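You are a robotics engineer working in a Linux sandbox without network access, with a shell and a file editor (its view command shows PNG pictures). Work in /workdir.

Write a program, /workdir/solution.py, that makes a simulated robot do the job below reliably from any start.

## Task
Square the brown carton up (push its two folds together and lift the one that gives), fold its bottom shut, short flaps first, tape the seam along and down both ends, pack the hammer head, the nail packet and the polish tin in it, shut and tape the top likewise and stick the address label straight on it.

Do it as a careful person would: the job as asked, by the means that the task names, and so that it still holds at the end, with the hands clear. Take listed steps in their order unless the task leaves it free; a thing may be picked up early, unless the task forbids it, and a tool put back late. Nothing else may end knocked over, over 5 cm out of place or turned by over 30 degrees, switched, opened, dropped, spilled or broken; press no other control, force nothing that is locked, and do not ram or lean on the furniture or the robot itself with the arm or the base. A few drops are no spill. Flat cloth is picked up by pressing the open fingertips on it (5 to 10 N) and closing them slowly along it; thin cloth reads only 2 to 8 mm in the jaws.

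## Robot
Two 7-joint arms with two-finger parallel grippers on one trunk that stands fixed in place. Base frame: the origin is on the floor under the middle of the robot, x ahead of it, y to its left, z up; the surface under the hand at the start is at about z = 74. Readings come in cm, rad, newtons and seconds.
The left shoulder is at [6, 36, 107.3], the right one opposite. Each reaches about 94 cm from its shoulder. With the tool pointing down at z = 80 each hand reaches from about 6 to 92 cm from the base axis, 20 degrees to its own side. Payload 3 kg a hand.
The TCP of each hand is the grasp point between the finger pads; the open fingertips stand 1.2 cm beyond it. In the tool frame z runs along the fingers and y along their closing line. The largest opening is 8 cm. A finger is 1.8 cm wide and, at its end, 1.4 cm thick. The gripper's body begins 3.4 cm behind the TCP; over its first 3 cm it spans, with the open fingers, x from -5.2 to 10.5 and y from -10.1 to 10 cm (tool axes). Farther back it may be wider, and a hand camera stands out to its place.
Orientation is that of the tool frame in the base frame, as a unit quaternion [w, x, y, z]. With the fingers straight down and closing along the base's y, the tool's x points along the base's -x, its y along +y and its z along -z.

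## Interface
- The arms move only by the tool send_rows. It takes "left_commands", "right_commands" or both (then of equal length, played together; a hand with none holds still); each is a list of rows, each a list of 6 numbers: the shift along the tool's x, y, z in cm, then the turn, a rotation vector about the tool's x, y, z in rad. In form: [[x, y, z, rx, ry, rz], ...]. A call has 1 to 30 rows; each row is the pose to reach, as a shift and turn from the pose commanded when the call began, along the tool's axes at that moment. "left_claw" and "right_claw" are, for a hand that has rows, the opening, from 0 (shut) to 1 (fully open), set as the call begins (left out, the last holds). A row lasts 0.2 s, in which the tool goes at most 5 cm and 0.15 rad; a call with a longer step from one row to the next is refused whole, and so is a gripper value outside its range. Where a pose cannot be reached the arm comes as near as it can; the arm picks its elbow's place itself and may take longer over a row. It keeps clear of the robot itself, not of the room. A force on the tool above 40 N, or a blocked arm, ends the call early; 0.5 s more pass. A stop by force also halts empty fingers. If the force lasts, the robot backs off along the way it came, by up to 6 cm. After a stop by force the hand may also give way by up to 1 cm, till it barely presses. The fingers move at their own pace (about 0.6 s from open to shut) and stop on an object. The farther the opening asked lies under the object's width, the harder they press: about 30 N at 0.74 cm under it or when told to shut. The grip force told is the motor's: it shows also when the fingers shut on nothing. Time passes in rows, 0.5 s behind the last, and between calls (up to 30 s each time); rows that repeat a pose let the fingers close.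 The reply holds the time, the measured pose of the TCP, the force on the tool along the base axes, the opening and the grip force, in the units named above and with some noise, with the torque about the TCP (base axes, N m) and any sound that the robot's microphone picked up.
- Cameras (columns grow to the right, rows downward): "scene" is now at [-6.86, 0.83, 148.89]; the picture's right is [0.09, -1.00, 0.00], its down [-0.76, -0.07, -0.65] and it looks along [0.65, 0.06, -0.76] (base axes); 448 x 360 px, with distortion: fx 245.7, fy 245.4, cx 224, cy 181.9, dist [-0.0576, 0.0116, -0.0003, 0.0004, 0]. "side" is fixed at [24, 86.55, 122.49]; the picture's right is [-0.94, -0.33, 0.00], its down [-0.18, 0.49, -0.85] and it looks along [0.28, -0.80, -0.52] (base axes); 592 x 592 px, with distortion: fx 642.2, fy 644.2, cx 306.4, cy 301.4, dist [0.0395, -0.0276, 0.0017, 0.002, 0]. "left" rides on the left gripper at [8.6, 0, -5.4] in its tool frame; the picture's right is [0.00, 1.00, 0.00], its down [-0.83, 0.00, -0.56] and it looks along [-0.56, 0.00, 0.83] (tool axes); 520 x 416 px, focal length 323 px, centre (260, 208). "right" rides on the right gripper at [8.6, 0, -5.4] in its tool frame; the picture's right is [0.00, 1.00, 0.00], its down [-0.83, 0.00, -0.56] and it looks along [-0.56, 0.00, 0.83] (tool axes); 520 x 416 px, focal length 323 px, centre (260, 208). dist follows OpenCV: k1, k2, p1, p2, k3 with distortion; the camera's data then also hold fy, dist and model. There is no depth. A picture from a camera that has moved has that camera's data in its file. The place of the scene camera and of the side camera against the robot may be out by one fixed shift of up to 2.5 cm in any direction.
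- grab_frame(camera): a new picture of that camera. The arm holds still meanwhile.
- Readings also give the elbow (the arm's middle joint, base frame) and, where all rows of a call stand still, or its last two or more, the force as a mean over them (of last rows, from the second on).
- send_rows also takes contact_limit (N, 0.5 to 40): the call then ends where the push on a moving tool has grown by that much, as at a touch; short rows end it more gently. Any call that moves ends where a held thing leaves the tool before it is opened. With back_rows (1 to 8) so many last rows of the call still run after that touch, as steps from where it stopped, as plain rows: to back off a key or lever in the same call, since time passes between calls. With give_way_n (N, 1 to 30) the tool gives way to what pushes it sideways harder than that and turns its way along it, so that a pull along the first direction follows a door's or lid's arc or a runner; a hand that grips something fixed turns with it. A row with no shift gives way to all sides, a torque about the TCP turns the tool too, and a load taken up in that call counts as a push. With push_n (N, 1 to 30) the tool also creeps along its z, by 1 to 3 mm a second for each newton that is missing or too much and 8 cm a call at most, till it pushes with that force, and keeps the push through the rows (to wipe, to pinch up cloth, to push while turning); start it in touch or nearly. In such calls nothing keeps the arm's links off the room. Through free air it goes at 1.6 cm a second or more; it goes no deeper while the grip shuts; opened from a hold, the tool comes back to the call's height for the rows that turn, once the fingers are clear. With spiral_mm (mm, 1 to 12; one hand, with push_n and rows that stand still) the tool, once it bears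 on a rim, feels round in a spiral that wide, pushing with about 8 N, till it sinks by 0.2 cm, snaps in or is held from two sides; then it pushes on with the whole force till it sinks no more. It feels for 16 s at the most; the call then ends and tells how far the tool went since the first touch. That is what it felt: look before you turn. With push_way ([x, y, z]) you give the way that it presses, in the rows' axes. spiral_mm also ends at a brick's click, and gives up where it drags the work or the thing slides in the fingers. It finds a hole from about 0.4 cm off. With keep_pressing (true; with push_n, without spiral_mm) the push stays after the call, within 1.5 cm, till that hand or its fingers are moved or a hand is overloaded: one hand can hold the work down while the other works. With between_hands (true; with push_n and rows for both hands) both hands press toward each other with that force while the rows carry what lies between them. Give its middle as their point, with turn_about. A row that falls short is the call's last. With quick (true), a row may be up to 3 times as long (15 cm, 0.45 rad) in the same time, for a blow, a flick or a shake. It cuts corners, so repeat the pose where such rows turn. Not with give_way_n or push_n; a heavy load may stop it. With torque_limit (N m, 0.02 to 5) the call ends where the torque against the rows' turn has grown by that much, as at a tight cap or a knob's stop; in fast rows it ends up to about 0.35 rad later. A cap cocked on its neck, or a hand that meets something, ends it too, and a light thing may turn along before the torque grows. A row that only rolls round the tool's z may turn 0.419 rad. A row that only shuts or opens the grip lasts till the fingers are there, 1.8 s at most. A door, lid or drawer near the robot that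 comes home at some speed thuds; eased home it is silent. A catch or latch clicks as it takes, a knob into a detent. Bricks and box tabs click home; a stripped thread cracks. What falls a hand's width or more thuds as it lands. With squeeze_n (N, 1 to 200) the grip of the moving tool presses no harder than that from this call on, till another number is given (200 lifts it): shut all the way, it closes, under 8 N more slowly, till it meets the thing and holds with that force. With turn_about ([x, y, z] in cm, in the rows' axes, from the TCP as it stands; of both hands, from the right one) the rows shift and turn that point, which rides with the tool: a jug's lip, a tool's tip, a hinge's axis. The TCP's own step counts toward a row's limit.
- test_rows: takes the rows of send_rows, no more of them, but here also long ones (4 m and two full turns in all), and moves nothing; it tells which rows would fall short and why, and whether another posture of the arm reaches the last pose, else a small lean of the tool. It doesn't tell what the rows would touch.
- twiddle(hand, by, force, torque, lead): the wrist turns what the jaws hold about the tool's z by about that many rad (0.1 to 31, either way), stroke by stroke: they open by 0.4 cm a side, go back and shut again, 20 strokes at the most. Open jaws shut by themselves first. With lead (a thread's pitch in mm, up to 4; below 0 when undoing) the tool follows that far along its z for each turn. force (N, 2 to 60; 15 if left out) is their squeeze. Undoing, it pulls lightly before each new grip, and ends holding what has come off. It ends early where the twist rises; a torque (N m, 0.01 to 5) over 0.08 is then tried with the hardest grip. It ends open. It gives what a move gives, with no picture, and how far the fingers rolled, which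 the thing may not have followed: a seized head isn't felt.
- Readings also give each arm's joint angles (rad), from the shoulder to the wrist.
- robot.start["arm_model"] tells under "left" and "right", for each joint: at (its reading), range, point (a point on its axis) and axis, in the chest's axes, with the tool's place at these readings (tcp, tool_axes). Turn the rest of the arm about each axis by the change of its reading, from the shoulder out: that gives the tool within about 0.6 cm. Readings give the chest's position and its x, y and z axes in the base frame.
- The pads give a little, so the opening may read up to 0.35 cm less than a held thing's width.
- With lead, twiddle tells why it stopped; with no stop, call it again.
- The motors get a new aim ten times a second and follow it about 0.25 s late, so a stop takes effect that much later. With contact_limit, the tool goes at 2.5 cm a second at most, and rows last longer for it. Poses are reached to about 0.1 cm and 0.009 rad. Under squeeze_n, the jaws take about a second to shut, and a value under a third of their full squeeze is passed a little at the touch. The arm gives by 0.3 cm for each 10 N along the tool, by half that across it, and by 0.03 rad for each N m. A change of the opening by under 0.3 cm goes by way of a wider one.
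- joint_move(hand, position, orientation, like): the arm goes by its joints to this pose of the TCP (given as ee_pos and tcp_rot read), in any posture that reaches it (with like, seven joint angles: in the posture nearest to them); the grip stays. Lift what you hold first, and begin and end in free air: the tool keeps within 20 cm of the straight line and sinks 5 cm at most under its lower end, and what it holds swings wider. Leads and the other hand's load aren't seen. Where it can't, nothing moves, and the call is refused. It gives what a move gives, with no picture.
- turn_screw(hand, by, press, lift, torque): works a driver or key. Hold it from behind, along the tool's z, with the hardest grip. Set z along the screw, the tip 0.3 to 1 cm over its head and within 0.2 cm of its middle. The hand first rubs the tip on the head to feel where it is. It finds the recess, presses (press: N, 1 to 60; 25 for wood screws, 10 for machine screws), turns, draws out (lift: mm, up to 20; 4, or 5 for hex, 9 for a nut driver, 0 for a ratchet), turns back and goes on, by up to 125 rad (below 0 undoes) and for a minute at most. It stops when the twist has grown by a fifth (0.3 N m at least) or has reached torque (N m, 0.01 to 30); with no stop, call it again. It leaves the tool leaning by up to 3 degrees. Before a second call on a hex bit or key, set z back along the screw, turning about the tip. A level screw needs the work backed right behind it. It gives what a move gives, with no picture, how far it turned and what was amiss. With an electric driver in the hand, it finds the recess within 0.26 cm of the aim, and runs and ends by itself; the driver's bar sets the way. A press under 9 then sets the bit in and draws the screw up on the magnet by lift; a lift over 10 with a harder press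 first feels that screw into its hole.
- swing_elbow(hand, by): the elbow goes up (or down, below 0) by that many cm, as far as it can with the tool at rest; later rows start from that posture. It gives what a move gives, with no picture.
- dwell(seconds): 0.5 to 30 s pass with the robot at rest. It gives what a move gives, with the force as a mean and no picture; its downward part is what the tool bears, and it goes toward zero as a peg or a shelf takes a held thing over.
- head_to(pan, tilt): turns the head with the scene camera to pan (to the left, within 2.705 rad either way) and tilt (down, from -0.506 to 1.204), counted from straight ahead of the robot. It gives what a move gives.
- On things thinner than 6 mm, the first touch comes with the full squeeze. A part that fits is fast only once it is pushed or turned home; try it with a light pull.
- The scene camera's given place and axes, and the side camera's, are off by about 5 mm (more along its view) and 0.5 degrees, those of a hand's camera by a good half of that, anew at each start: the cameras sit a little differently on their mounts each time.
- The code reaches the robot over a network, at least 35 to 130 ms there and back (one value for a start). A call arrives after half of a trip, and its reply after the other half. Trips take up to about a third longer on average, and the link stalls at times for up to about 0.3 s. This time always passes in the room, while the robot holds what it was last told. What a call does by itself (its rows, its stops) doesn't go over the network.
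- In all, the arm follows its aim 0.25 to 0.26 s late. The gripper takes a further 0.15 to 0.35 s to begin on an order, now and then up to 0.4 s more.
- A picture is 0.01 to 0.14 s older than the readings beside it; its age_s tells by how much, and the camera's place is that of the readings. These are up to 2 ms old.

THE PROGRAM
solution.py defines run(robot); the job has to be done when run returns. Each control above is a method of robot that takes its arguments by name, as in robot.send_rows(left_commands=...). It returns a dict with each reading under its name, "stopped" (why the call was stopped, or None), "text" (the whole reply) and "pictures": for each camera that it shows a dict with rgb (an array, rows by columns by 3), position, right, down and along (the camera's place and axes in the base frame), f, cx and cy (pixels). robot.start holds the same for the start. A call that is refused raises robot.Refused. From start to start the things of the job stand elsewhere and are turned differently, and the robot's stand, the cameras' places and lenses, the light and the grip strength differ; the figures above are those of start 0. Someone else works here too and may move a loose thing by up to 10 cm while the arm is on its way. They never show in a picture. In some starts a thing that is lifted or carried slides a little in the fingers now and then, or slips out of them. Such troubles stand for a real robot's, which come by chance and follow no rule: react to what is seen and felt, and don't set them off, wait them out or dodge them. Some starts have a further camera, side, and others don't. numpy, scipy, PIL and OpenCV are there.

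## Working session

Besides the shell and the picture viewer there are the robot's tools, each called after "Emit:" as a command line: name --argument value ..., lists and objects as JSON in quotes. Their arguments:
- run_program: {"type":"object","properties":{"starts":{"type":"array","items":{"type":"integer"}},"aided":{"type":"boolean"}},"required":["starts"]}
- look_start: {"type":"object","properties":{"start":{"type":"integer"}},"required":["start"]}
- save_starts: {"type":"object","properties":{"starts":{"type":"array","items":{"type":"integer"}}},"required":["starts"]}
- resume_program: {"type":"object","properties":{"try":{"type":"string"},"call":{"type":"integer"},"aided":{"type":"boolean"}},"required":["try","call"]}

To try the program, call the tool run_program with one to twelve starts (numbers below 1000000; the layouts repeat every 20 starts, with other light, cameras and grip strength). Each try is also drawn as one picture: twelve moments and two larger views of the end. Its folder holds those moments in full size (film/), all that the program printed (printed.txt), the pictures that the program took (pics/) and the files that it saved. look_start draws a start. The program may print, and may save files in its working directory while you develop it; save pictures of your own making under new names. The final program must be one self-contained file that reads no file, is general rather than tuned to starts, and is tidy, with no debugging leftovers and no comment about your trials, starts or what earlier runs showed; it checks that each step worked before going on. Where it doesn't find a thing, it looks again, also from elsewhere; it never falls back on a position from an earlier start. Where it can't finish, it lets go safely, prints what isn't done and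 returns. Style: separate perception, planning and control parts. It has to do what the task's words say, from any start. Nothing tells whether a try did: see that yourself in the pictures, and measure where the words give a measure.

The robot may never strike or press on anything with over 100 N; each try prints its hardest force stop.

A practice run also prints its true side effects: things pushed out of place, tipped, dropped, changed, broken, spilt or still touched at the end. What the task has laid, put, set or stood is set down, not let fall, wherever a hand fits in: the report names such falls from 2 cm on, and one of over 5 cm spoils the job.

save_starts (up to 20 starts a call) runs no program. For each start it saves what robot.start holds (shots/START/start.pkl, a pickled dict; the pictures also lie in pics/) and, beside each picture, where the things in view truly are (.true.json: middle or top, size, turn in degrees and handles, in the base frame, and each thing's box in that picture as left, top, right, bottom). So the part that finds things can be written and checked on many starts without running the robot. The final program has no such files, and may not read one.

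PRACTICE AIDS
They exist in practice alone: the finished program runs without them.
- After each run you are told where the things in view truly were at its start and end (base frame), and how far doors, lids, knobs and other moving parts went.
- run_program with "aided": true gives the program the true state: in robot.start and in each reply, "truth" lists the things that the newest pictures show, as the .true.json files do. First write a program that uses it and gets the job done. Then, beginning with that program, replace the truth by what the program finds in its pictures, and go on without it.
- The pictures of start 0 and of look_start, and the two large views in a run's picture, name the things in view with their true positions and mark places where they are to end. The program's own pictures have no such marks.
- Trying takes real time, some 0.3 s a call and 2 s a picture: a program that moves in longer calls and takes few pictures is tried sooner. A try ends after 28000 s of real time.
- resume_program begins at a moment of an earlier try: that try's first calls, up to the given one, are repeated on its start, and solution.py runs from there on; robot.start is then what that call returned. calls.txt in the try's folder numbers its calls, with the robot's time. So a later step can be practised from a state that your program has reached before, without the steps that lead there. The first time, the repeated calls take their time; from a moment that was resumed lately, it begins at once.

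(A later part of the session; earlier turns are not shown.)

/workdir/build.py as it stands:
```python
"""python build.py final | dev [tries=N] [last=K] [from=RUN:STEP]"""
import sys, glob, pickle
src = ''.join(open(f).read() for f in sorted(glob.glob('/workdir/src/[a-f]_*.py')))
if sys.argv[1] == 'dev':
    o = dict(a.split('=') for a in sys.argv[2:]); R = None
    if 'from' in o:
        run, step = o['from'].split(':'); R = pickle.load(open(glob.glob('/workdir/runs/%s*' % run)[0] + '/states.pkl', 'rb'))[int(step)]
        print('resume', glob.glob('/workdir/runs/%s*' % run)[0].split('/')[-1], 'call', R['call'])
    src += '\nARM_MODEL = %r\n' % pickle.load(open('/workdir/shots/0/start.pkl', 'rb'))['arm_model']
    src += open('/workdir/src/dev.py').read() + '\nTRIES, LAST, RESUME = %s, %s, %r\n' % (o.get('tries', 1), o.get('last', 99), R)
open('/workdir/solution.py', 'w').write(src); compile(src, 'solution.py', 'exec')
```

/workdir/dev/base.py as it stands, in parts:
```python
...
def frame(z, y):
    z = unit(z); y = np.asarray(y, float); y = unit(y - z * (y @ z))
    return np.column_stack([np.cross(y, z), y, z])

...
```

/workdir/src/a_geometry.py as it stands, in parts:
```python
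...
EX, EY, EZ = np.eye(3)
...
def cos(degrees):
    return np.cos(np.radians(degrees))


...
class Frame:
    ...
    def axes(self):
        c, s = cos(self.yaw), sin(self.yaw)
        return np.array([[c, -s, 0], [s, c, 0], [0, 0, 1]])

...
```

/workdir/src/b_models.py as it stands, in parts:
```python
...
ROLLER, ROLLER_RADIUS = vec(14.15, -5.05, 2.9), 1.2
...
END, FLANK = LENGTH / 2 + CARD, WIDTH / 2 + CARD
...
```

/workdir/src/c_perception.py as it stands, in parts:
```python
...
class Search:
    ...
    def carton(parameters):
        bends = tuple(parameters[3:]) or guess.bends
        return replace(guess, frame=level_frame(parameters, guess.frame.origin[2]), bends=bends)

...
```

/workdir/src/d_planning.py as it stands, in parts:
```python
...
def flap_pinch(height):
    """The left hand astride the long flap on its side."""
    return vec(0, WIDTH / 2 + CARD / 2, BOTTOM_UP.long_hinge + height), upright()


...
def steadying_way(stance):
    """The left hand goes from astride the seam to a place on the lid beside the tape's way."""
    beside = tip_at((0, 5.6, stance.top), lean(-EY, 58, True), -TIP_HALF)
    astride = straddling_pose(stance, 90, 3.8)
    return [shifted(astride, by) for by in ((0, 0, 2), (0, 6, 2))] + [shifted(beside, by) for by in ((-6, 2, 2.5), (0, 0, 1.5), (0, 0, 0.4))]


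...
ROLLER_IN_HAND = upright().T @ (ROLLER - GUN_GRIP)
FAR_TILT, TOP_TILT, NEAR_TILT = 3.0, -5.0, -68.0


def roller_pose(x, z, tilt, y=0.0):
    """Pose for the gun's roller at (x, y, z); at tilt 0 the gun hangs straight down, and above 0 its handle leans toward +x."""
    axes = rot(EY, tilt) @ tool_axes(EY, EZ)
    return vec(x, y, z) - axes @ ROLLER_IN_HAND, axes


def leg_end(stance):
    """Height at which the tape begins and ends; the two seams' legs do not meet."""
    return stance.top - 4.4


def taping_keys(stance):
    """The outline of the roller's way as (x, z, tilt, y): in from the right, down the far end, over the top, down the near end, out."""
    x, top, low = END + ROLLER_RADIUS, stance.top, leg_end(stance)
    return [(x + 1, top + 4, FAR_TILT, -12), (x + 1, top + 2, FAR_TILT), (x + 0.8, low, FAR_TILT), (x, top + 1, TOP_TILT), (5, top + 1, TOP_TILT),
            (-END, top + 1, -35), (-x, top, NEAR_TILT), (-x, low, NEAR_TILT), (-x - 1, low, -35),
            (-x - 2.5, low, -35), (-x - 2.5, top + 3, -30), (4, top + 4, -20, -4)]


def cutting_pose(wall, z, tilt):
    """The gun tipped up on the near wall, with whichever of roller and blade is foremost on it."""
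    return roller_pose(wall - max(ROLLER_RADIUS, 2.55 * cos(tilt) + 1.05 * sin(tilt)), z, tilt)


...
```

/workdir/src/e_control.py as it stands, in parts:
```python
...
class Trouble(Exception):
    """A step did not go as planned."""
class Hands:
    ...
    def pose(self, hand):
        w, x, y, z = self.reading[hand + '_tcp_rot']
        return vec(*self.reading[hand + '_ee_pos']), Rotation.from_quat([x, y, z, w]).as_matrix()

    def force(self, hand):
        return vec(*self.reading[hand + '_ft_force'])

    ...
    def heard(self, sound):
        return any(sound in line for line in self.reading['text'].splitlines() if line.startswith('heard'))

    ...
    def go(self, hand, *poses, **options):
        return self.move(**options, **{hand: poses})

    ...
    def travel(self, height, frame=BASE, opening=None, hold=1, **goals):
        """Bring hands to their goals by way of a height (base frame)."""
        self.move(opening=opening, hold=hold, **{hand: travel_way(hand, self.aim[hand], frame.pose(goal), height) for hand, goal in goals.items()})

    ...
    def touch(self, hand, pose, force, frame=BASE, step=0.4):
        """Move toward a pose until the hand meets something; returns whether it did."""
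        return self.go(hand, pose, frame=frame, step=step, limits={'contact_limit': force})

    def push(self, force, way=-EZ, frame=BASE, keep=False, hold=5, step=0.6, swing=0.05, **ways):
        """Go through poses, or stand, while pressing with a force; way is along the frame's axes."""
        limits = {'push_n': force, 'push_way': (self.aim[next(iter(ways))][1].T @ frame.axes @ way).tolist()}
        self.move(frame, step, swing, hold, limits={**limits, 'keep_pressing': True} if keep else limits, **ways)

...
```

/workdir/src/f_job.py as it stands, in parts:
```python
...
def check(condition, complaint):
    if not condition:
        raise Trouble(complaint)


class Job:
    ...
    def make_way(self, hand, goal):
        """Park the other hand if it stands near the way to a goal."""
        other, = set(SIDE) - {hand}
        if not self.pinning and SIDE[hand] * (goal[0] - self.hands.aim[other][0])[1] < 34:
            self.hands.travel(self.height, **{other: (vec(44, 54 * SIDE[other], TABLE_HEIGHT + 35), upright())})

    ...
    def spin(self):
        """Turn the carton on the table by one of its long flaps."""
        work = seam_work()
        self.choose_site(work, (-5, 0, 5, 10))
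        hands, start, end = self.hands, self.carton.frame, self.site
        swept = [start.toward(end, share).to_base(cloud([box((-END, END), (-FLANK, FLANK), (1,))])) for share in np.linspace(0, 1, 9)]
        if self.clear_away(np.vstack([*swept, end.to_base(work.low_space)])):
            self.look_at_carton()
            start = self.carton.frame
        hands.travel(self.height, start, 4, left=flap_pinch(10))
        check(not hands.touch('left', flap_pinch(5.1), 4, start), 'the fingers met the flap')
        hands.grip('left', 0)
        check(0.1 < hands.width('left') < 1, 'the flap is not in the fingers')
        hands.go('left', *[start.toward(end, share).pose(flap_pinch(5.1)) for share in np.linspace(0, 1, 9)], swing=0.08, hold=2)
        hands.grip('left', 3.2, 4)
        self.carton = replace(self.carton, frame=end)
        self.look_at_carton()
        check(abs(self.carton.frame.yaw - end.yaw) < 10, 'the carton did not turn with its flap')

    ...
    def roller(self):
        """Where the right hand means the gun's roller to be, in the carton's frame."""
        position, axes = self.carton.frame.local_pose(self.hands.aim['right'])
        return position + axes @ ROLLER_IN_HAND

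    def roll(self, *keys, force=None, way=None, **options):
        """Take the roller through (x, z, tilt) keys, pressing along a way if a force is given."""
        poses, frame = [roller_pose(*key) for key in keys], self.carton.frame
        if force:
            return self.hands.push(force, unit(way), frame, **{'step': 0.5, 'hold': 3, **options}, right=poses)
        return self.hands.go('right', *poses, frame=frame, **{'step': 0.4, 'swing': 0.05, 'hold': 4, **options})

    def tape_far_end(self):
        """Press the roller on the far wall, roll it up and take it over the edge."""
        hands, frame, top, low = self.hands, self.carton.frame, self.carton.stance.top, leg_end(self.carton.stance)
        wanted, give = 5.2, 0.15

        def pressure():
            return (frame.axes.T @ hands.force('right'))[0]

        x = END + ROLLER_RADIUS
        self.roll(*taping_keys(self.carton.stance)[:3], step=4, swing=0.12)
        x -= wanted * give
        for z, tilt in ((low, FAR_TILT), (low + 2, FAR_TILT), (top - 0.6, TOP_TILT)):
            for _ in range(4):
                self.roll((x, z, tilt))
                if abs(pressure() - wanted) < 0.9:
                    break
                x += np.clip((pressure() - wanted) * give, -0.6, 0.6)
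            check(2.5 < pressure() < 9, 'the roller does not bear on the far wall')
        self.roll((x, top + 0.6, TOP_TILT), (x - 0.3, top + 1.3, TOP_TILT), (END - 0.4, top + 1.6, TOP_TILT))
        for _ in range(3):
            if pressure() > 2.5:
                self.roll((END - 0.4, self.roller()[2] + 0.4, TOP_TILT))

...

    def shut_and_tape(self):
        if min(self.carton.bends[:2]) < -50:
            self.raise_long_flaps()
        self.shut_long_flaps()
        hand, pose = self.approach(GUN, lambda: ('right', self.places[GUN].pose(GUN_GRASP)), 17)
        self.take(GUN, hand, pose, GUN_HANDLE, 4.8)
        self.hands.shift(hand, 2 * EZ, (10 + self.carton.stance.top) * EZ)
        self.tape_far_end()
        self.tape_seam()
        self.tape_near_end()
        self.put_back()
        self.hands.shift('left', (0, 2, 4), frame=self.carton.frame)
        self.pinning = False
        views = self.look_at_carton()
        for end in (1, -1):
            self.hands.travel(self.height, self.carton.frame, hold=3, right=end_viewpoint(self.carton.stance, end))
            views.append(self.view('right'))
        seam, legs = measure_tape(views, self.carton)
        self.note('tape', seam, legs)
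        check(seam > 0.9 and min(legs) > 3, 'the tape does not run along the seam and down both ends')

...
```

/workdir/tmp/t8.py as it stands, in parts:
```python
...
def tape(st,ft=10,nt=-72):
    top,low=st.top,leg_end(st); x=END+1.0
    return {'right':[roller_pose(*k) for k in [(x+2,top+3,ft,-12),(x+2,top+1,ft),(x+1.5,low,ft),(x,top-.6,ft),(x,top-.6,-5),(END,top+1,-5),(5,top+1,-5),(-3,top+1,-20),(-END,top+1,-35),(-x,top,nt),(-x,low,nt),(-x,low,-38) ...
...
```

```bash
cd /workdir && sed -n '/^== 2/,$p' runs/047_start0/log.txt | cut -c1-240
```

```text
== 2 square the carton up site (43.0,14.0,-5.0)
30 s2 send   L[44.8 33.1 2.3] F[-0.1 0.1 -1.1] T0.04 w4.74 R[41.6 -4.8 2.2] F[0.4 -0.3 0.9] T0.03 w4.81  
31 s2 send   L[44.7 32.5 1.4] F[0.1 -1.2 -0.5] T0.07 w4.74 R[41.7 -4.3 1.5] F[-0.9 -0.6 0.4] T0.03 w4.81  
32 s2 send   L[44.8 32.  1.5] F[0. 7.5 2.1] T0.07 w4.74 R[41.8 -3.8 1.4] F[-0.2 -8.7 2.2] T0.06 w4.81  
33 s2 send   L[44.8 32.  1.4] F[0.3 6.7 -0.2] T0.09 w4.74 R[41.8 -3.7 2.6] F[-1. -7.  0.4] T0.05 w4.81  
34 s2 send   L[44.8 31.9 1.4] F[3.7 28.4 -1.5] T0.43 w4.74 R[41.8 -3.8 2.4] F[-3.3 -30.4  1.3] T0.34 w4.81  
35 s2 send   L[44.7 31.9 1.4] F[1.1 17.5 0.9] T0.23 w4.74 R[41.7 -3.7 2.6] F[-0.7 -16.8  1.2] T0.19 w4.81  
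36 s2 send   L[44.7 32.1 1.5] F[0.3 6.9 -1.7] T0.06 w4.74 R[41.8 -2.1 7.7] F[0.5 -8.4 1.7] T0.11 w4.81  
37 s2 send   L[0.1 11.3 1.7] F[1.1 2.4 -1.6] T0.04 w4.82 R[-0.1 -15.4 13.4] F[-0.2 -1.2 1.8] T0.01 w4.81  
38 s2 send   L[0.1 8.2 12.6] F[-0.7 1.5 0.5] T0.14 w4.77 R[-0.1 -10.2 13.3] F[-1.3 -1.4 -0.9] T0.04 w4.81  
39 s2 send   L[0.  7.6 13.5] F[-0.3 3.7 1.1] T0.04 w4.77 R[-0.1 -9.7 13.2] F[-0.2 -3.3 -0.3] T0.02 w4.81  
40 s2 dwel   L[0.1 7.6 13.5] F[0.1 2.7 -0.6] T0.03 w4.77 R[-0.1 -9.7 13.2] F[1.1 -3.9 0.1] T0.04 w4.81  
41 s2 send   L[0.1 11.2 4.9] F[0.3 1.1 0. ] T0.01 w4.77 R[-0.1 -14.9 13. ] F[-0.3 -0.3 -0.3] T0.05 w4.81  
42 s2 send   L[0. 16.1 7.9] F[0.1 -0.7 0.1] T0.03 w4.77 R[-0.2 -20.9 13.1] F[0.1 0.2 0.3] T0.01 w4.81  
43 s2 send   L[-3.2 18.1 32.7] F[-0.1 0.8 -0.1] T0.03 w7.98 R[13.4 -11.9 32.7] F[-0.8 -0.3 -0.1] T0.03 w8.03  
44 s2 join   L[-3.2 18.1 32.8] F[-0.6 0.1 -0.8] T0.02 w7.98 R[13.4 -11.9 32.7] F[-0.3 -0.9 -1.1] T0.02 w8.03  
45 s2 picture left
46 s2 picture right
   carton (42.9,10.6,-4.7) [83.] true (42.7,10.8,-7.1) bbf=0 btf=0 bw=97 fbf=0 ftf=0 lbf=0 ltf=0 lw=83 rbf=0 rtf=0 rw=83
== 3 stand the carton on its top site (43.0,14.0,-5.0)
47 s3 send   L[-1.7 13.6 13. ] F[-0.2 0.7 0.3] T0.01 w4.33 R[-1.8 -13.8 12.9] F[-1.5 -0.4 1. ] T0.02 w4.41  
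48 s3 send   L[-1.8 13.8 9.4] F[0.4 1.3 -0.1] T0.04 w4.33 R[-1.7 -13.8  9.4] F[-0.5 0.8 0.2] T0.06 w4.41  
49 s3 send   L[-1.7 11.9 9.4] F[-0.3 5.1 0.9] T0.09 w4.39 R[-1.8 -11.8  9.5] F[0. -3.8 1.4] T0.15 w4.42  
50 s3 send   L[6. 12.3 14.3] F[-0.3 5.2 0.8] T0.09 w4.36 R[ 5.8 -11.5 14.2] F[-0.9 -4.9 -1.5] T0.05 w4.40  
51 s3 send   L[6. 12.2 14.3] F[0.1 5.2 -1.1] T0.09 w4.36 R[ 5.8 -11.5 14.2] F[-0.3 -5. -0.1] T0.03 w4.40  
52 s3 send   L[6. 12.2 13.4] F[0.6 5.8 -0.6] T0.11 w4.36 R[ 5.8 -11.5 13.3] F[0. -4.9 2.5] T0.02 w4.40  
53 s3 send   L[6. 14.7 18.3] F[0. -0.6 -0.3] T0.04 w4.36 R[ 5.7 -14.  18.2] F[-0.3 -0.4 0.1] T0.01 w4.40  
54 s3 send   L[-17.3 -5.1 32.7] F[0.5 -0.2 -0.1] T0.02 w7.96 R[12.3 8.2 32.6] F[0.7 -0.5 0.6] T0.02 w8.01  
55 s3 send   L[-18.1 -7.  32.8] F[-0.2 -0.7 0.7] T0.03 w7.96 R[11.7 9.8 32.7] F[0.2 0.3 -0.8] T0.06 w8.01  
56 s3 picture left
57 s3 picture right
   carton (46.8,10.6,-94.5) [2. 2. 1.] true (46.6,10.7,-95.6) bbf=0 btf=0 bw=90 fbf=0 ftf=0 lbf=0 ltf=0 lw=90 rbf=0 rtf=0 rw=90
== 4 fold the short bottom flaps site (43.0,14.0,-5.0)
58 s4 send   L[-17.4 -0.  20.8] F[-0.5 0.9 1.4] T0.04 w7.96 R[17.3 -0.1 20.8] F[0.1 0.2 0.5] T0.01 w8.01  
59 s4 send   L[-11.7  0.1 14.7] F[0.7 0.6 4.8] T0.26 w8.01 R[11.7 -0.1 14.7] F[0.2 1.6 5.4] T0.21 w8.01  
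60 s4 send   L[-11.8  0.  14.3] F[1.3 0.4 3.1] T0.18 w8.01 R[11.8 -0.1 14.3] F[-1.8 -1.  5.2] T0.20 w8.01  
61 s4 send   L[-12.1  0.  14. ] F[1.4 0.9 4.9] T0.23 w8.01 R[12. -0.1 13.9] F[-2.1 -0.5 4.4] T0.22 w8.01  
62 s4 send   L[-12.4  0.  13.7] F[3.4 0.3 3.6] T0.15 w8.01 R[12.3 -0.1 13.6] F[-1.9 -1.2 4.8] T0.19 w8.01  
63 s4 send   L[-12.7 -0.  13.3] F[3.1 0.9 3.6] T0.17 w8.01 R[12.6 -0.1 13.3] F[-3. -0.3 3.3] T0.18 w8.01  
64 s4 send   L[-13.1  0.  13. ] F[2.9 -0.2 3.6] T0.13 w8.01 R[13. -0.1 12.9] F[-2.8 0.2 3. ] T0.17 w8.01  
65 s4 dwel   L[-13.1  0.  13. ] F[2.9 0.4 2.5] T0.13 w8.01 R[13. -0.1 12.9] F[-2.5 -0.3 3.7] T0.16 w8.01  
66 s4 send   L[-13.1 -0.  20.5] F[1. -0.4 0.4] T0.04 w7.96 R[13.1 -0.2 20.4] F[0.3 -0.9 0.2] T0.05 w8.01  
67 s4 send   L[-23.  -0.8 28.5] F[0.  0. -0.2] T0.03 w7.96 R[23.2 0.6 28.5] F[0. -0.1 0.2] T0.07 w8.01  
68 s4 send   L[-18.2 -6.9 32.8] F[0.4 0.1 0.2] T0.03 w7.96 R[11.8 9.6 32.7] F[0.4 -0.1 -0.1] T0.04 w8.01  
69 s4 picture left
70 s4 picture right
   carton (46.7,10.7,-93.9) [ -0.  -1. 101.] true (46.6,10.7,-94.8) bbf=0 btf=0 bw=90 fbf=0 ftf=0 lbf=97 ltf=0 lw=90 rbf=97 rtf=0 rw=90
== 5 turn the seam into reach site (43.0,14.0,-5.0)
      near: hands 2.0 fixed 23.2
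71 s5 send   L[0.  7.3 26.2] F[0.8 -0.4 0.6] T0.06 w3.98  
      near: hands 2.0 fixed 18.5
72 s5 send c  L[-0.  7.2 21.3] F[-0.8 -0.5 -0.9] T0.04 w3.98  
      near: hands 2.6 fixed 18.5
73 s5 send   L[-0.  7.2 21.3] F[0. -0.7 -0.9] T0.08 w0.30  
74 s5 send   L[-9.8 5.3 21.2] F[-0.7 -0.4 -0.6] T0.05 w0.30  
75 s5 send   L[-9.8 5.3 21.3] F[-0.4 -0.1 -0.7] T0.03 w3.20  
76 s5 send   L[-5. 15.6 32.8] F[0.1 -0.5 0. ] T0.04 w7.98 R[ 7.7 -16.3 32.8] F[-0.1 -0.1 -1. ] T0.03 w8.01  
77 s5 join   L[-5.1 15.6 32.8] F[-0. -0.9 -0.6] T0.03 w7.98 R[ 7.7 -16.3 32.7] F[0.5 -0.1 0.2] T0.02 w8.01  
78 s5 picture left
79 s5 picture right
   carton (53.1,12.9,0.1) [ -0.  -1. 103.] true (52.9,13.0,0.0) bbf=-0 btf=-0 bw=93 fbf=0 ftf=1 lbf=97 ltf=0 lw=87 rbf=97 rtf=0 rw=87
== 6 shut and tape the bottom site (53.0,13.0,2.5)
80 s6 send   L[2. 12.3 25. ] F[0.3 0.4 0.3] T0.03 w1.00 R[ 7.3 -12.5 24.9] F[-0.6 1.3 0.1] T0.04 w1.05  
81 s6 send   L[1.9 10.9 21.8] F[0.4 -0.1 0.1] T0.06 w1.00 R[ 7.3 -11.1 21.6] F[-0.3 0.  0.7] T0.05 w1.05  
82 s6 send c  L[2.  3.3 19.4] F[1. 1.1 7. ] T0.09 w1.01 R[7.4 -3.6 19.4] F[0.5 -0.7 7. ] T0.05 w1.01  
83 s6 send   L[2.  3.2 18.3] F[1.5 -2.7 6.7] T0.11 w1.03 R[7.3 -3.6 18.2] F[1.3 3.2 6.6] T0.10 w1.05  
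84 s6 dwel   L[2.  3.3 18.2] F[1.7 -3.3 6.1] T0.07 w1.03 R[7.3 -3.6 18.1] F[1.2 2.5 6.6] T0.10 w1.05  
85 s6 send   L[2. 10.2 24.9] F[-0.3 -0.1 -0.1] T0.05 w1.00 R[7.4 -3.8 18. ] F[0.1 0.2 5.1] T0.06 w1.06  
86 s6 send   L[-7.1 5.6 25.3] F[0.3 0.2 -0.6] T0.03 w6.41 R[7.4 -3.8 18. ] F[-0.8 1.6 4.9] T0.08 w1.06  
      near: hands 1.8 fixed 14.1
87 s6 send   L[-7.1 -0.1 18.3] F[-0.1 -1.7 5.9] T0.16 w6.36 R[7.3 -3.7 18.1] F[0.8 0.8 4.6] T0.04 w1.06  
      near: hands 1.8 fixed 14.1
88 s6 send p  L[-7.1 -0.2 17.6] F[-0.5 -2.3 15.6] T0.23 w6.33  
      near: hands 2.1 fixed 14.4
89 s6 send   L[-7.1 -0.2 17.6] F[-1.5 -1.1 16.6] T0.26 w6.33 R[10.4 -12.  25.9] F[-0.1 -0.1 -0.3] T0.03 w1.06  
90 s6 send   L[-7.1 -0.2 17.6] F[-1.4 -1.1 17.6] T0.29 w6.34 R[ 0.8 -32.  19.8] F[-0.9 0.8 0. ] T0.02 w8.03  
91 s6 picture right
   found tape gun (57.6,-16.7,10.2) [([57.4, -16.6], 10.0, 0)]
92 s6 send   L[-7.1 -0.2 17.6] F[-1.6 0.1 17. ] T0.28 w6.34 R[ 0.8 -31.9  7.2] F[-0.1 0.2 -0.6] T0.05 w4.82  
93 s6 send c  L[-7.1 -0.2 17.6] F[-1.4 -1.2 17.4] T0.25 w6.35 R[ 0.9 -32.  2.8] F[0.3 0.2 -0.9] T0.01 w4.82  
94 s6 send   L[-7.1 -0.2 17.6] F[-1.3 -0.3 17.6] T0.26 w6.35 R[ 0.8 -32.  2.9] F[1.  0.5 -0.4] T0.10 w2.20  
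95 s6 send   L[-7.1 -0.2 17.6] F[-2.8 -0.7 17.4] T0.28 w6.35 R[ 1. -32.1 29.2] F[0.3 -0.3 -4.4] T0.28 w2.20  
96 s6 send   L[-7.1 -0.2 17.6] F[-1.4 0.5 17. ] T0.30 w6.32 R[16.5 0. 29.6] F[-0.6 -0.6 -3.6] T0.09 w2.20  
97 s6 send   L[-7.1 -0.2 17.6] F[-2.3 -1.3 17.3] T0.29 w6.32 R[15.1 -0.1 29.7] F[5. -0.1 -4. ] T0.76 w2.19  ['heard: rip']
98 s6 send   L[-7.1 -0.2 17.6] F[-1.2 0.8 18.7] T0.28 w6.32 R[15.1 -0.1 31.7] F[3.5 -0. -4.2] T0.66 w2.19  ['heard: rip']
99 s6 send   L[-7.1 -0.2 17.6] F[-2.9 0.6 18.3] T0.30 w6.32 R[14.9 -0.1 31.7] F[4.8 1.1 -3.9] T0.74 w2.24  
100 s6 send   L[-7.1 -0.2 17.6] F[-2.2 0.2 18. ] T0.25 w6.32 R[12.3 -0.1 33.9] F[4.9 0.6 -4. ] T0.64 w2.25  ['heard: rip']
101 s6 send   L[-7.1 -0.2 17.6] F[-1.  0. 18.3] T0.26 w6.37 R[11.7 -0.1 36. ] F[0.  1. -3.9] T0.13 w2.20  
102 s6 send p  L[-7.1 -0.2 17.6] F[-1.2 -0.3 17.3] T0.28 w6.37 R[11.7 -0.1 35.7] F[0.5 0.6 4.4] T0.17 w2.20  ['heard: rip']
103 s6 send p  L[-7.1 -0.2 17.6] F[-1.6 -1.1 16.6] T0.25 w6.37 R[9.3 0. 35.8] F[-0. -0.3 4.9] T0.20 w2.20  ['heard: rip']
      near: hands 1.2 fixed 20.1
104 s6 send p  L[-7.1 -0.2 17.6] F[-0.8 0. 16.4] T0.28 w6.37 R[6.8 -0. 35.8] F[0.7 -0.  4.2] T0.16 w2.20  ['heard: rip']
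      near: hands 1.0 fixed 9.8
105 s6 send   L[-0.1 6.1 17.8] F[0.  0.8 -0.1] T0.03 w6.41 R[6.8 -0.1 35.8] F[0.6 0.1 4.8] T0.19 w2.20  
106 s6 send p  L[-0.1 6. 17.7] F[-3.9 -1.2 15.5] T0.12 w6.41 R[6.8 -0.1 35.8] F[0.9 0.2 3.7] T0.14 w2.20  
107 s6 send p  L[-0.1 6.1 17.7] F[-2.7 -0.5 15.2] T0.10 w6.41 R[-6. -0. 35.6] F[0.2 -0.1 5.7] T0.34 w2.20  ['heard: rip, rip, rip, rip, rip']
108 s6 send p  L[-0.1 6.1 17.7] F[-3.6 -1.2 16. ] T0.10 w6.41 R[-17.4 -0.  34. ] F[0.4 0.4 3.9] T0.62 w2.20  ['heard: rip, rip']
109 s6 send p  L[-0.1 6.1 17.7] F[-3.4 -0.5 13.9] T0.10 w6.41 R[-20.9  0.  31.8] F[0.3 -0.7 6. ] T0.90 w2.26  
110 s6 send p  L[-0.1 6.1 17.7] F[-2.2 -0.6 16. ] T0.11 w6.41 R[-23.1  0.  28.6] F[-0.5 0.3 4.3] T0.93 w2.28  
111 s6 send p  L[-0.  6.1 17.7] F[-2.3 -0.5 14.5] T0.13 w6.41 R[-23.8  0.  25.3] F[-1.4 0.  3.9] T0.95 w2.34  
112 s6 send p  L[-0.  6.1 17.7] F[-1.6 -0.8 15.2] T0.09 w6.41 R[-23.  -0.  25.6] F[-0.2 0.7 -0.3] T0.31 w2.34  
113 s6 send p  L[-0.  6.1 17.7] F[-1.8 -1. 15.4] T0.10 w6.41 R[-21.9 -0.  23.7] F[-1.6 0.4 3.8] T1.17 w2.56  ['heard: rip']
114 s6 send p  L[-0.  6.1 17.7] F[-1.9 -1.4 15. ] T0.11 w6.41 R[-21.2 -0.  22.2] F[-1.3 -0.2 5. ] T1.32 w2.74  ['heard: rip']
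115 s6 send   L[-0.  6.1 17.7] F[-1.7 -0.6 14.6] T0.13 w6.41 R[-18.6  0.1 25.5] F[-1.2 -0.2 5.3] T1.21 w2.82  ['heard: rip']
116 s6 send   L[-0.  6.1 17.7] F[-1.2 -0.3 13.9] T0.16 w6.41 R[-16.1  0.1 27.6] F[-1.3 -0.2 7.5] T1.37 w2.94  
117 s6 send   L[-0.  6.1 17.7] F[-2.1 -0.2 14.4] T0.10 w6.41 R[-15.  0.1 28.4] F[-1.9 0.7 8.3] T1.50 w2.98  ['heard: rip']
118 s6 send   L[-0.  6.1 17.7] F[-1.7 -0.2 15.5] T0.13 w6.41 R[-14.4  0.  28.8] F[-1.9 1. 11.2] T1.61 w3.02  
119 s6 send   L[-0.  6.1 17.7] F[-0.8 -0.5 14.4] T0.07 w6.41 R[-13.6  0.  29.4] F[-1.5 0.1 14. ] T1.95 w3.03  
120 s6 send   L[-0.  6.1 17.7] F[-0.9 -1.4 14. ] T0.07 w6.41 R[-12.8  0.1 29.9] F[-2.6 -1.5 15.8] T2.14 w3.08  
   TROUBLE the tape was not cut ['shut_and_tape', 'tape_near_end', 'check']
```

```bash
cd /workdir && sed -n '/^== 5/,$p' runs/047_start5/log.txt | cut -c1-200 | sed -n '1,12p;24,70p'; cat dev/e20.py; cat dev/e27.py
```

```text
== 5 turn the seam into reach site (48.0,20.0,-2.5)
      near: hands 1.5 fixed 22.6
63 s5 send   L[-0.1 7.2 26.1] F[-0.2 0.1 0.7] T0.05 w3.99  
      near: hands 1.5 fixed 18.5
64 s5 send c  L[0.  7.1 21.2] F[-0.6 0.5 -0.5] T0.02 w3.99  
      near: hands 1.5 fixed 18.5
65 s5 send   L[0.  7.1 21.2] F[1. -0.1 0.1] T0.02 w0.31  
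      near: hands 2.4 fixed 14.9
66 s5 send   L[-7.4 1.6 21.2] F[-0.1 -0.9 0.6] T0.02 w0.31  
67 s5 send   L[-7.4 1.6 21.2] F[0.9 0.5 -0.2] T0.03 w3.21  
68 s5 send   L[-5.1 15.5 32.8] F[1.1 0.8 0.2] T0.02 w7.97 R[ 7.8 -16.1 32.7] F[0.1 0.7 -0.3] T0.02 w7.97  
69 s5 join   L[-5.1 15.6 32.8] F[0.4 -0.7 0.2] T0.05 w7.97 R[ 7.8 -16.2 32.7] F[-0.1 1.2 -0.2] T0.04 w7.97  
      near: hands 1.8 fixed 15.6
79 s6 send   L[-7. -0.2 18.2] F[-0.8 -2.3 6.8] T0.18 w6.36 R[7.4 -3.6 18. ] F[0.5 1.6 4.5] T0.05 w0.93  
      near: hands 1.8 fixed 15.6
80 s6 send p  L[-7. -0.2 17.7] F[-4.5 -0.2 16.6] T0.22 w6.32  
      near: hands 2.1 fixed 18.0
81 s6 send   L[-7. -0.2 17.7] F[-1.7 -0.7 18.1] T0.18 w6.32 R[10.2 -11.6 25.6] F[-0.  1. -0.5] T0.03 w0.93  
82 s6 send   L[-7. -0.2 17.7] F[-2.4 -1.2 18.3] T0.19 w6.30 R[ 5.2 -30.9 19.7] F[0.4 -0.1 0.1] T0.03 w7.98  
83 s6 picture right
   found tape gun (62.4,-11.5,10.1) [([62.4, -11.6], 10.0, 0)]
84 s6 send   L[-7. -0.2 17.7] F[-0.6 -0.5 17. ] T0.21 w6.30 R[ 5.2 -31.  7.2] F[0.2 0.8 0.2] T0.02 w4.81  
85 s6 send c  L[-7. -0.2 17.7] F[-1.5 -0. 17.9] T0.19 w6.30 R[ 5.1 -30.9  2.6] F[-0.6 1. -0.4] T0.01 w4.81  
86 s6 send   L[-7. -0.2 17.7] F[-2.5 0.3 19.4] T0.19 w6.30 R[ 5.1 -31.  2.6] F[0.6 0.4 0.7] T0.33 w2.19  
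87 s6 send   L[-7. -0.2 17.7] F[-1. -0.5 17.4] T0.18 w6.30 R[ 5.1 -31.  29. ] F[-0.3 0.2 -3.9] T0.28 w2.19  
88 s6 send   L[-7. -0.2 17.7] F[-1.6 -1.9 17.4] T0.19 w6.31 R[16.7 0.1 29.4] F[-0.5 0.9 -4.4] T0.07 w2.19  
89 s6 send   L[-7. -0.2 17.7] F[-2.5 -0.7 17.9] T0.23 w6.31 R[15.2 -0. 29.6] F[5.9 1.4 -4.3] T1.04 w2.19  
90 s6 send   L[-7. -0.2 17.7] F[-2.2 -0.2 18.8] T0.18 w6.31 R[15.2 -0.1 31.6] F[5.8 -0.1 -5.2] T1.02 w2.19  ['heard: rip']
91 s6 send   L[-7.1 -0.2 17.7] F[-2.9 -0.7 18.8] T0.22 w6.31 R[12.6 -0. 33.7] F[6.  0. -5.1] T0.94 w2.19  ['heard: rip']
92 s6 send   L[-7. -0.2 17.7] F[-2.4 -0.5 18.4] T0.20 w6.31 R[11.7 0. 35.9] F[0.3 -0.1 -4.3] T0.12 w2.20  
93 s6 send p  L[-7. -0.2 17.7] F[-3.  0.4 17.2] T0.21 w6.31 R[11.8 -0. 35.5] F[2.8 0.2 0.5] T0.48 w2.20  ['heard: rip']
94 s6 send p  L[-7. -0.2 17.6] F[-2.8 -0.5 19.3] T0.24 w6.31 R[9.5 -0.1 35.7] F[8.4 -0.5 4.7] T1.40 w2.32  
      near: hands 1.2 fixed 23.7
95 s6 send p  L[-7. -0.2 17.6] F[-1.9 -0.1 18.2] T0.23 w6.31 R[7.1 -0.1 35.7] F[8.8 0.8 5.5] T1.57 w2.58  
      near: hands 1.0 fixed 10.5
96 s6 send   L[-0.1 6.1 17.8] F[0.1 -0.3 -0.4] T0.03 w6.39 R[6.7 -0. 35.2] F[-0.2 0.3 -4.7] T0.12 w2.19  
97 s6 send p  L[-0.  6.2 16.4] F[1.3 0. 5.2] T0.22 w6.39 R[6.7 0. 35.2] F[0.8 0.4 -4.2] T0.11 w2.19  ['heard: snap']
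98 s6 send p  R[-5.1 0.1 27. ] F[-0.2 -0.3 -3.9] T0.19 w2.19  
      near: hands 2.3 fixed 23.8
99 s6 send p  R[-15.6  0.1 18.2] F[-1.5 -0.6 3.4] T0.29 w2.19  ['heard: thud']
   TROUBLE the right hand fell short ['shut_and_tape', 'tape_seam', 'roll', 'push', 'move']
def run(robot):
    b = Bot(robot); C = A(52.0, 7.9, 0); Z = 90.35
    T = [-1, 0, 0]; xf = C[0] + 10.35; xn = C[0] - 10.35
    G = lambda x, z, th: gun_tool([x, C[1], z], th, T)
    b.cmd['right'] = G(C[0] - 9.5, Z + 1, -40)
    for a, th in ((0, -45), (30, -55), (60, -68), (90, -80)):
        r = np.radians(a); b.go('right', G(xn + 0.2 - 0.95 * np.sin(r), Z - 0.1 + 0.95 * np.cos(r), th), v=0.4, w=0.05, hold=2); ft(b, 'right', 'c%d' % a)
    for z in (88.5, 86.5, 84.5):
        b.go('right', G(xn - 0.75, z, -80), v=0.5, hold=2); ft(b, 'right', z); b.show()
    for th in (-55, -45, -41, -38, -35):
        a = np.radians(th + 90); d = max(1.2, -1.05 * np.cos(a) + 2.55 * np.sin(a))
        b.go('right', G(xn - d + 0.4, 84.5, th), v=0.5, w=0.05, hold=2); ft(b, 'right', th)
        if 'snap' in b.last['text']: break
    b.go('right', G(xn - d - 5, 84.5, th), v=0.5, w=0.05, hold=2); ft(b, 'right', 'off')
    b.go('right', gun_tool([xn - 7, -10, 86], th, T), v=2, hold=2); ft(b, 'right', 'off')
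    b.go('left', (b.cmd['left'][0] + [0, 2, 4], None), ([50, 35, 112], DOWN))
    state(b, name='a2'); b.pic('scene', 'a3')
    b.go('left', ([35, 8, 95], DOWN)); b.pic('left', 'a4')
    b.go('left', ([35, 25, 110], DOWN), ([55, 25, 110], rz(-np.pi / 2) @ DOWN), ([69, 8, 100], rz(-np.pi * 0.9) @ DOWN)); b.pic('left', 'a5')
def run(robot):
    b = Bot(robot); C = A(51.9, 7.5, 0); Z = 83.75; T = [-1, 0, 0]; xf = C[0] + 10.35; xn = C[0] - 10.35
    b.go('right', (b.cmd['right'][0] + [3, 0, 0.5], None), (b.cmd['right'][0] + [5, -4, 5], None), ([56, -19, 100], DOWN))
    Rg = rz(np.radians(10)); p = A(57.6, -16.6, 76.9) + Rg @ [-3.8, -1.7, 0]; R = Rg @ DOWN
    b.go('right', (p + [0, 0, 8], R), (p, R), v=2, hold=2, claw=0.6); b.grip('right', 0, 4); ft(b, 'right', 'shut')
    G = lambda x, z, th, y=C[1]: gun_tool([x, y, z], th, T, -3.8)
    def where():
        p, R = b.cmd['right']; return p + R @ [-17.95, -3.35, 0]
    b.go('right', (p + [0, 0, 20], R), G(xf + 4, Z + 2, 20, -12), G(xf + 4, Z, 20), G(xf + 2, Z - 5.8, 20), hold=3); ft(b, 'right', 'free')
    roll(b, 'right', [G(xf + 2, Z - 5.8, 20)], [-1, 0, 0], 4.5, hold=10); ft(b, 'right', 'press'); print(where(), b.extra())
    x = where()[0]
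    for z, th in ((Z - 3, 15), (Z - 0.5, 5)):
        roll(b, 'right', [G(where()[0], z, th)], [-1, 0, 0], 4.5, v=0.4, w=0.04, hold=2); ft(b, 'right', z); print(where())
    b.go('right', *[G(xf + 1.0 * np.cos(r), Z + 1.15 * np.sin(r), -5) for r in np.radians([0, 30, 60, 90])], v=0.4, w=0.05, hold=2); ft(b, 'right', 'corner')
    for x in (10, 7.5, 5):
        roll(b, 'right', [G(C[0] + x, where()[2], -5)], [0, 0, -1], 8, v=0.5, hold=3); ft(b, 'right', x); print(where())
    RS = lean([0, -1, 0], 45, False); P = A(C[0], C[1] + 5.3, Z)
    b.go('left', (b.cmd['left'][0] + [-1, 0, 3], None), (b.cmd['left'][0] + [-3, 8, 5], None), tip(P + [-3, 4, 4], RS), tip(P + [0, 0, 2], RS, (0.9, 0, 1.2)), tip(P + [0, 0, 0.2], RS, (0.9, 0, 1.2)), v=2)
    press(b, 'left', 15); b.show('side')
    for x, th in ((-3, -20), (-10, -30)):
        roll(b, 'right', [G(C[0] + x, where()[2], th)], [0, 0, -1], 8, v=0.6, w=0.04, hold=2); ft(b, 'right', x); print(where())
    b.go('right', *[G(xn - np.sin(r), Z - 0.1 + 1.1 * np.cos(r), th) for r, th in zip(np.radians([0, 30, 60, 90]), (-40, -52, -64, -75))], G(xn - 1, Z - 0.7, -75), v=0.4, w=0.05, hold=2); ft(b, 'right', 'corner')
    for z in (Z - 0.7, Z - 3, Z - 5.8):
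        roll(b, 'right', [G(where()[0], z, -75)], [1, 0, 0], 4.5, v=0.4, hold=3); ft(b, 'right', z); print(where())
    x = where()[0]
    for th in (-55, -45, -41, -38, -35):
        a = np.radians(th + 90); d = max(1.2, -1.05 * np.cos(a) + 2.55 * np.sin(a))
        b.go('right', G(x + 1.2 - d, Z - 5.8, th), v=0.5, w=0.05, hold=2); ft(b, 'right', th)
        if 'snap' in b.last['text']: break
    b.go('right', G(x - 3, Z - 5.8, th), G(x - 3, Z + 3, -35), G(48, Z + 3, -35, -12), (p + [0, 0, 18], R), (p + [0, 0, 2], R), hold=2); ft(b, 'right', 'above')
    b.go('right', (p + [0, 0, -1], R), v=0.3, contact_limit=4); ft(b, 'right', 'down'); b.grip('right', 0.6, 3); b.go('right', (p + [0, 0, 22], R))
    b.go('left', (b.cmd['left'][0] + [0, 2, 4], None), ([44, 30, 102], DOWN))
    state(b, name='a2'); b.pic('scene', 'a3')
```

View /workdir/runs/047_start5/film.png

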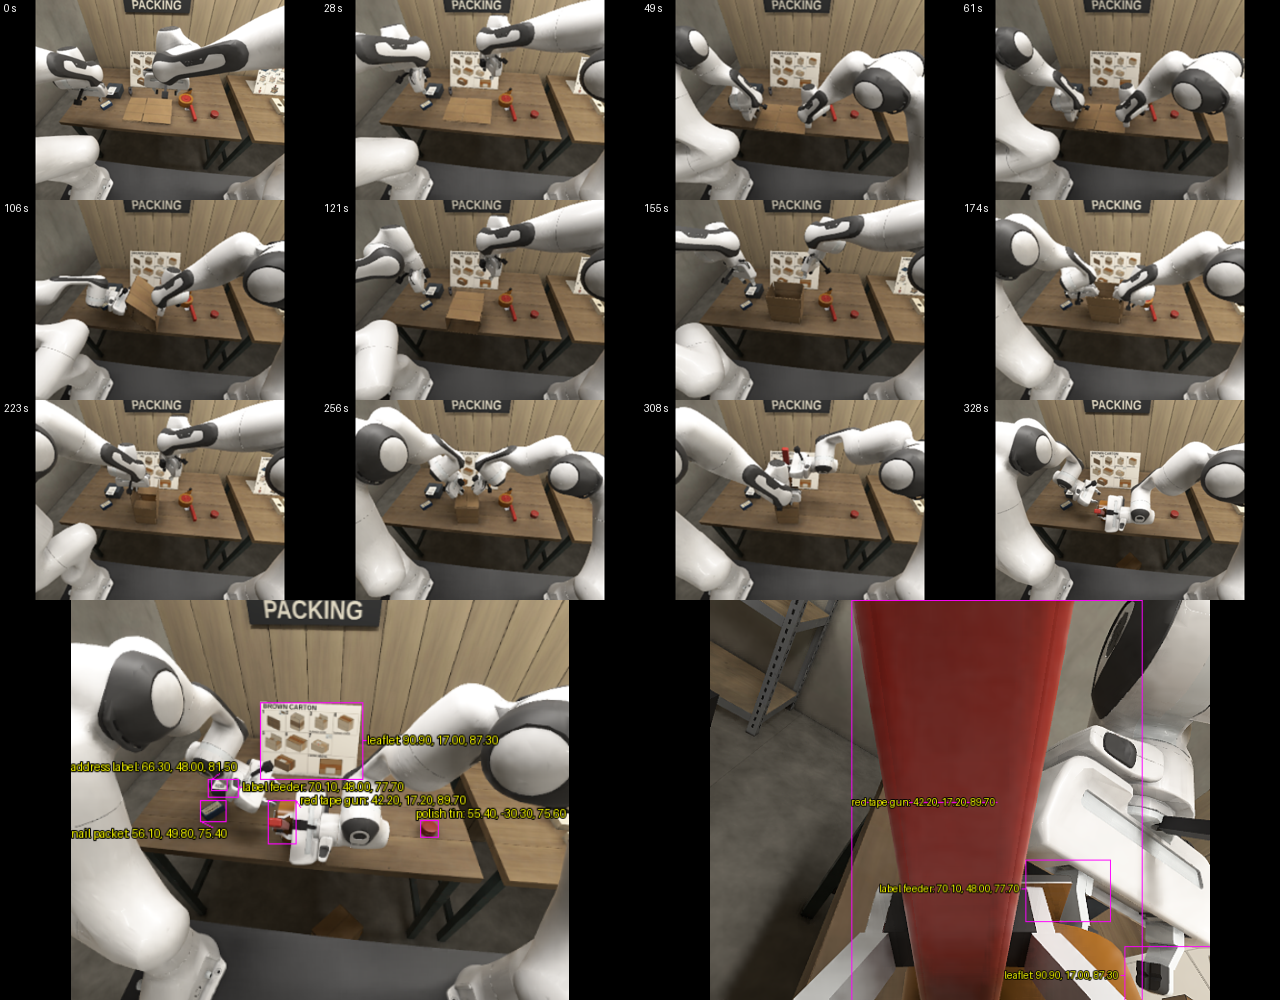

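```bash
cd /workdir && python - <<'E'
p='src/f_job.py'; s=open(p).read()
a=s.index("    def tape_far_end(self):"); b=s.index("    def shut_and_tape(self):")
s=s[:a]+'''    def drag_on_roller(self):
        return (self.carton.frame.axes.T @ self.hands.force('right'))[0]

    def roll_along_wall(self, end, *keys):
        """Feel for the far (1) or the near (-1) wall and press the roller along it through (z, tilt) keys; returns the wall's x."""
        met = self.hands.touch('right', roller_pose(self.roller()[0] - 3.2 * end, *keys[0]), 2.5, self.carton.frame, 0.25)
        check(met, 'the roller does not meet the wall')
        touching, depth = self.roller()[0], TAPE_PRESSURE * roller_give(keys[0][1])
        for z, tilt in keys:
            for _ in range(4):
                self.roll((touching - end * depth, z, tilt))
                missing = TAPE_PRESSURE - end * self.drag_on_roller()
                if abs(missing) < 0.8 or missing > 0 and depth == MOST_GIVE:
                    break
                depth = min(depth + missing * roller_give(tilt), MOST_GIVE)
            check(3 < end * self.drag_on_roller() < 9, 'the roller does not bear on the wall')
        return touching - end * ROLLER_RADIUS

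    def tape_far_end(self):
        """Roll up the far wall and over its edge; returns the edge's x."""
        top, low = self.carton.stance.top, leg_end(self.carton.stance)
        self.roll(*taping_keys(self.carton.stance)[:3], step=4, swing=0.12)
        edge = self.roll_along_wall(1, (low, FAR_TILT), (low + 1.3, FAR_TILT), (low + 2.6, FAR_TILT), (top - 0.6, TOP_TILT))
        self.roll((self.roller()[0], top + 0.5, TOP_TILT), (edge + 0.1, top + 1.3, TOP_TILT), (edge, top + 1.8, TOP_TILT))
        for inward in (0.5, 1.0, 1.6):
            self.roll((self.roller()[0], top + 2, TOP_TILT), (edge - inward, top + 2, TOP_TILT), (edge - inward, top + 1.5, TOP_TILT), hold=1)
            self.roll((edge - inward, top + 1.5, TOP_TILT), force=7, way=-EZ, hold=6)
            if self.drag_on_roller() < 1.8:
                return edge
        raise Trouble('the roller does not get over the far edge')

    def roll_on_top(self, x, tilt):
        self.roll((x, self.roller()[2], tilt), force=7, way=-EZ)
        check(abs(self.drag_on_roller()) < 3.5 and abs(self.roller()[2] - ROLLER_RADIUS - self.carton.stance.top) < 2, 'the roller does not run on the seam')

    def tape_seam(self, edge):
        """Roll to the near edge; on the way the left hand moves aside. Returns the height of the roller's middle on the lid."""
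        for x in (7.5, 5):
            self.roll_on_top(x, TOP_TILT)
        level = self.roller()[2] + 0.2
        self.hands.go('left', *steadying_way(self.carton.stance), frame=self.carton.frame, step=2)
        self.hands.push(15, keep=True, left=[])
        for x, tilt in ((-3, -20), (edge + 1.2, EDGE_TILT)):
            self.roll_on_top(x, tilt)
        return level

    def tape_near_end(self, edge, level):
        """Roll off the near edge and down the wall, and tip the gun up until its blade cuts the tape."""
        top, low, clear = level - ROLLER_RADIUS, leg_end(self.carton.stance), edge - ROLLER_RADIUS - 0.8
        self.roll((edge - 0.6, self.roller()[2], EDGE_TILT), (clear, self.roller()[2], EDGE_TILT - 8), (clear, top + 0.2, NEAR_TILT))
        wall = self.roll_along_wall(-1, *[(z, NEAR_TILT) for z in np.linspace(top + 0.2, low + 0.3, 4)])
        for tilt in (-55, -45, -41, -38, -35, -32):
            self.hands.go('right', cutting_pose(wall + 0.3, low, tilt), frame=self.carton.frame, step=0.5, swing=0.05, hold=2)
            if self.hands.heard('snap'):
                break
        check(self.hands.heard('snap'), 'the tape was not cut')
        self.roll(*taping_keys(self.carton.stance)[-3:], step=3, swing=0.12, hold=1)

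'''+s[b:]
s=s.replace("""        self.tape_far_end()
        self.tape_seam()
        self.tape_near_end()
""","""        near_edge = self.tape_far_end() - 2 * END
        self.tape_near_end(near_edge, self.tape_seam(near_edge))
""")
s=s.replace("""        hands.travel(self.height, start, 4, left=flap_pinch(10))
""","""        self.make_way('left', start.pose(flap_pinch(10)))
        hands.travel(self.height, start, 4, left=flap_pinch(10))
""")
open(p,'w').write(s)
p='src/d_planning.py'; s=open(p).read()
s=s.replace("""FAR_TILT, TOP_TILT, NEAR_TILT = 3.0, -5.0, -68.0
""","""FAR_TILT, TOP_TILT, EDGE_TILT, NEAR_TILT = 3.0, -5.0, -48.0, -68.0
TAPE_PRESSURE, MOST_GIVE = 5.3, 1.8


def roller_give(tilt):
    \"\"\"How far (cm per N) the roller gives to an end wall: the wrist twists under the gun's lever.\"\"\"
    return 0.03 + 0.12 * cos(tilt + 10) ** 2
""")
s=s.replace("(x + 0.8, low, FAR_TILT), (x, top + 1, TOP_TILT)","(x + 1.2, low, FAR_TILT), (x, top + 1, TOP_TILT)").replace("(x + 1, top + 4, FAR_TILT, -12), (x + 1, top + 2, FAR_TILT)","(x + 1.2, top + 4, FAR_TILT, -12), (x + 1.2, top + 2, FAR_TILT)").replace("(-END, top + 1, -35), (-x, top, NEAR_TILT)","(-END, top + 1, EDGE_TILT), (-x - 0.8, top, NEAR_TILT)")
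open(p,'w').write(s)
E
grep -n "^== 6" -A1 runs/047_start*/log.txt | cut -c1-80; python build.py dev
```

```text
runs/047_start0/log.txt:106:== 6 shut and tape the bottom site (53.0,13.0,2.5)
runs/047_start0/log.txt-107-80 s6 send   L[2. 12.3 25. ] F[0.3 0.4 0.3] T0.03 w1
--
runs/047_start5/log.txt:96:== 6 shut and tape the bottom site (54.0,17.0,2.5)
runs/047_start5/log.txt-97-72 s6 send   L[2.1 12.3 24.8] F[-0.1 0.2 -0.3] T0.02 
```

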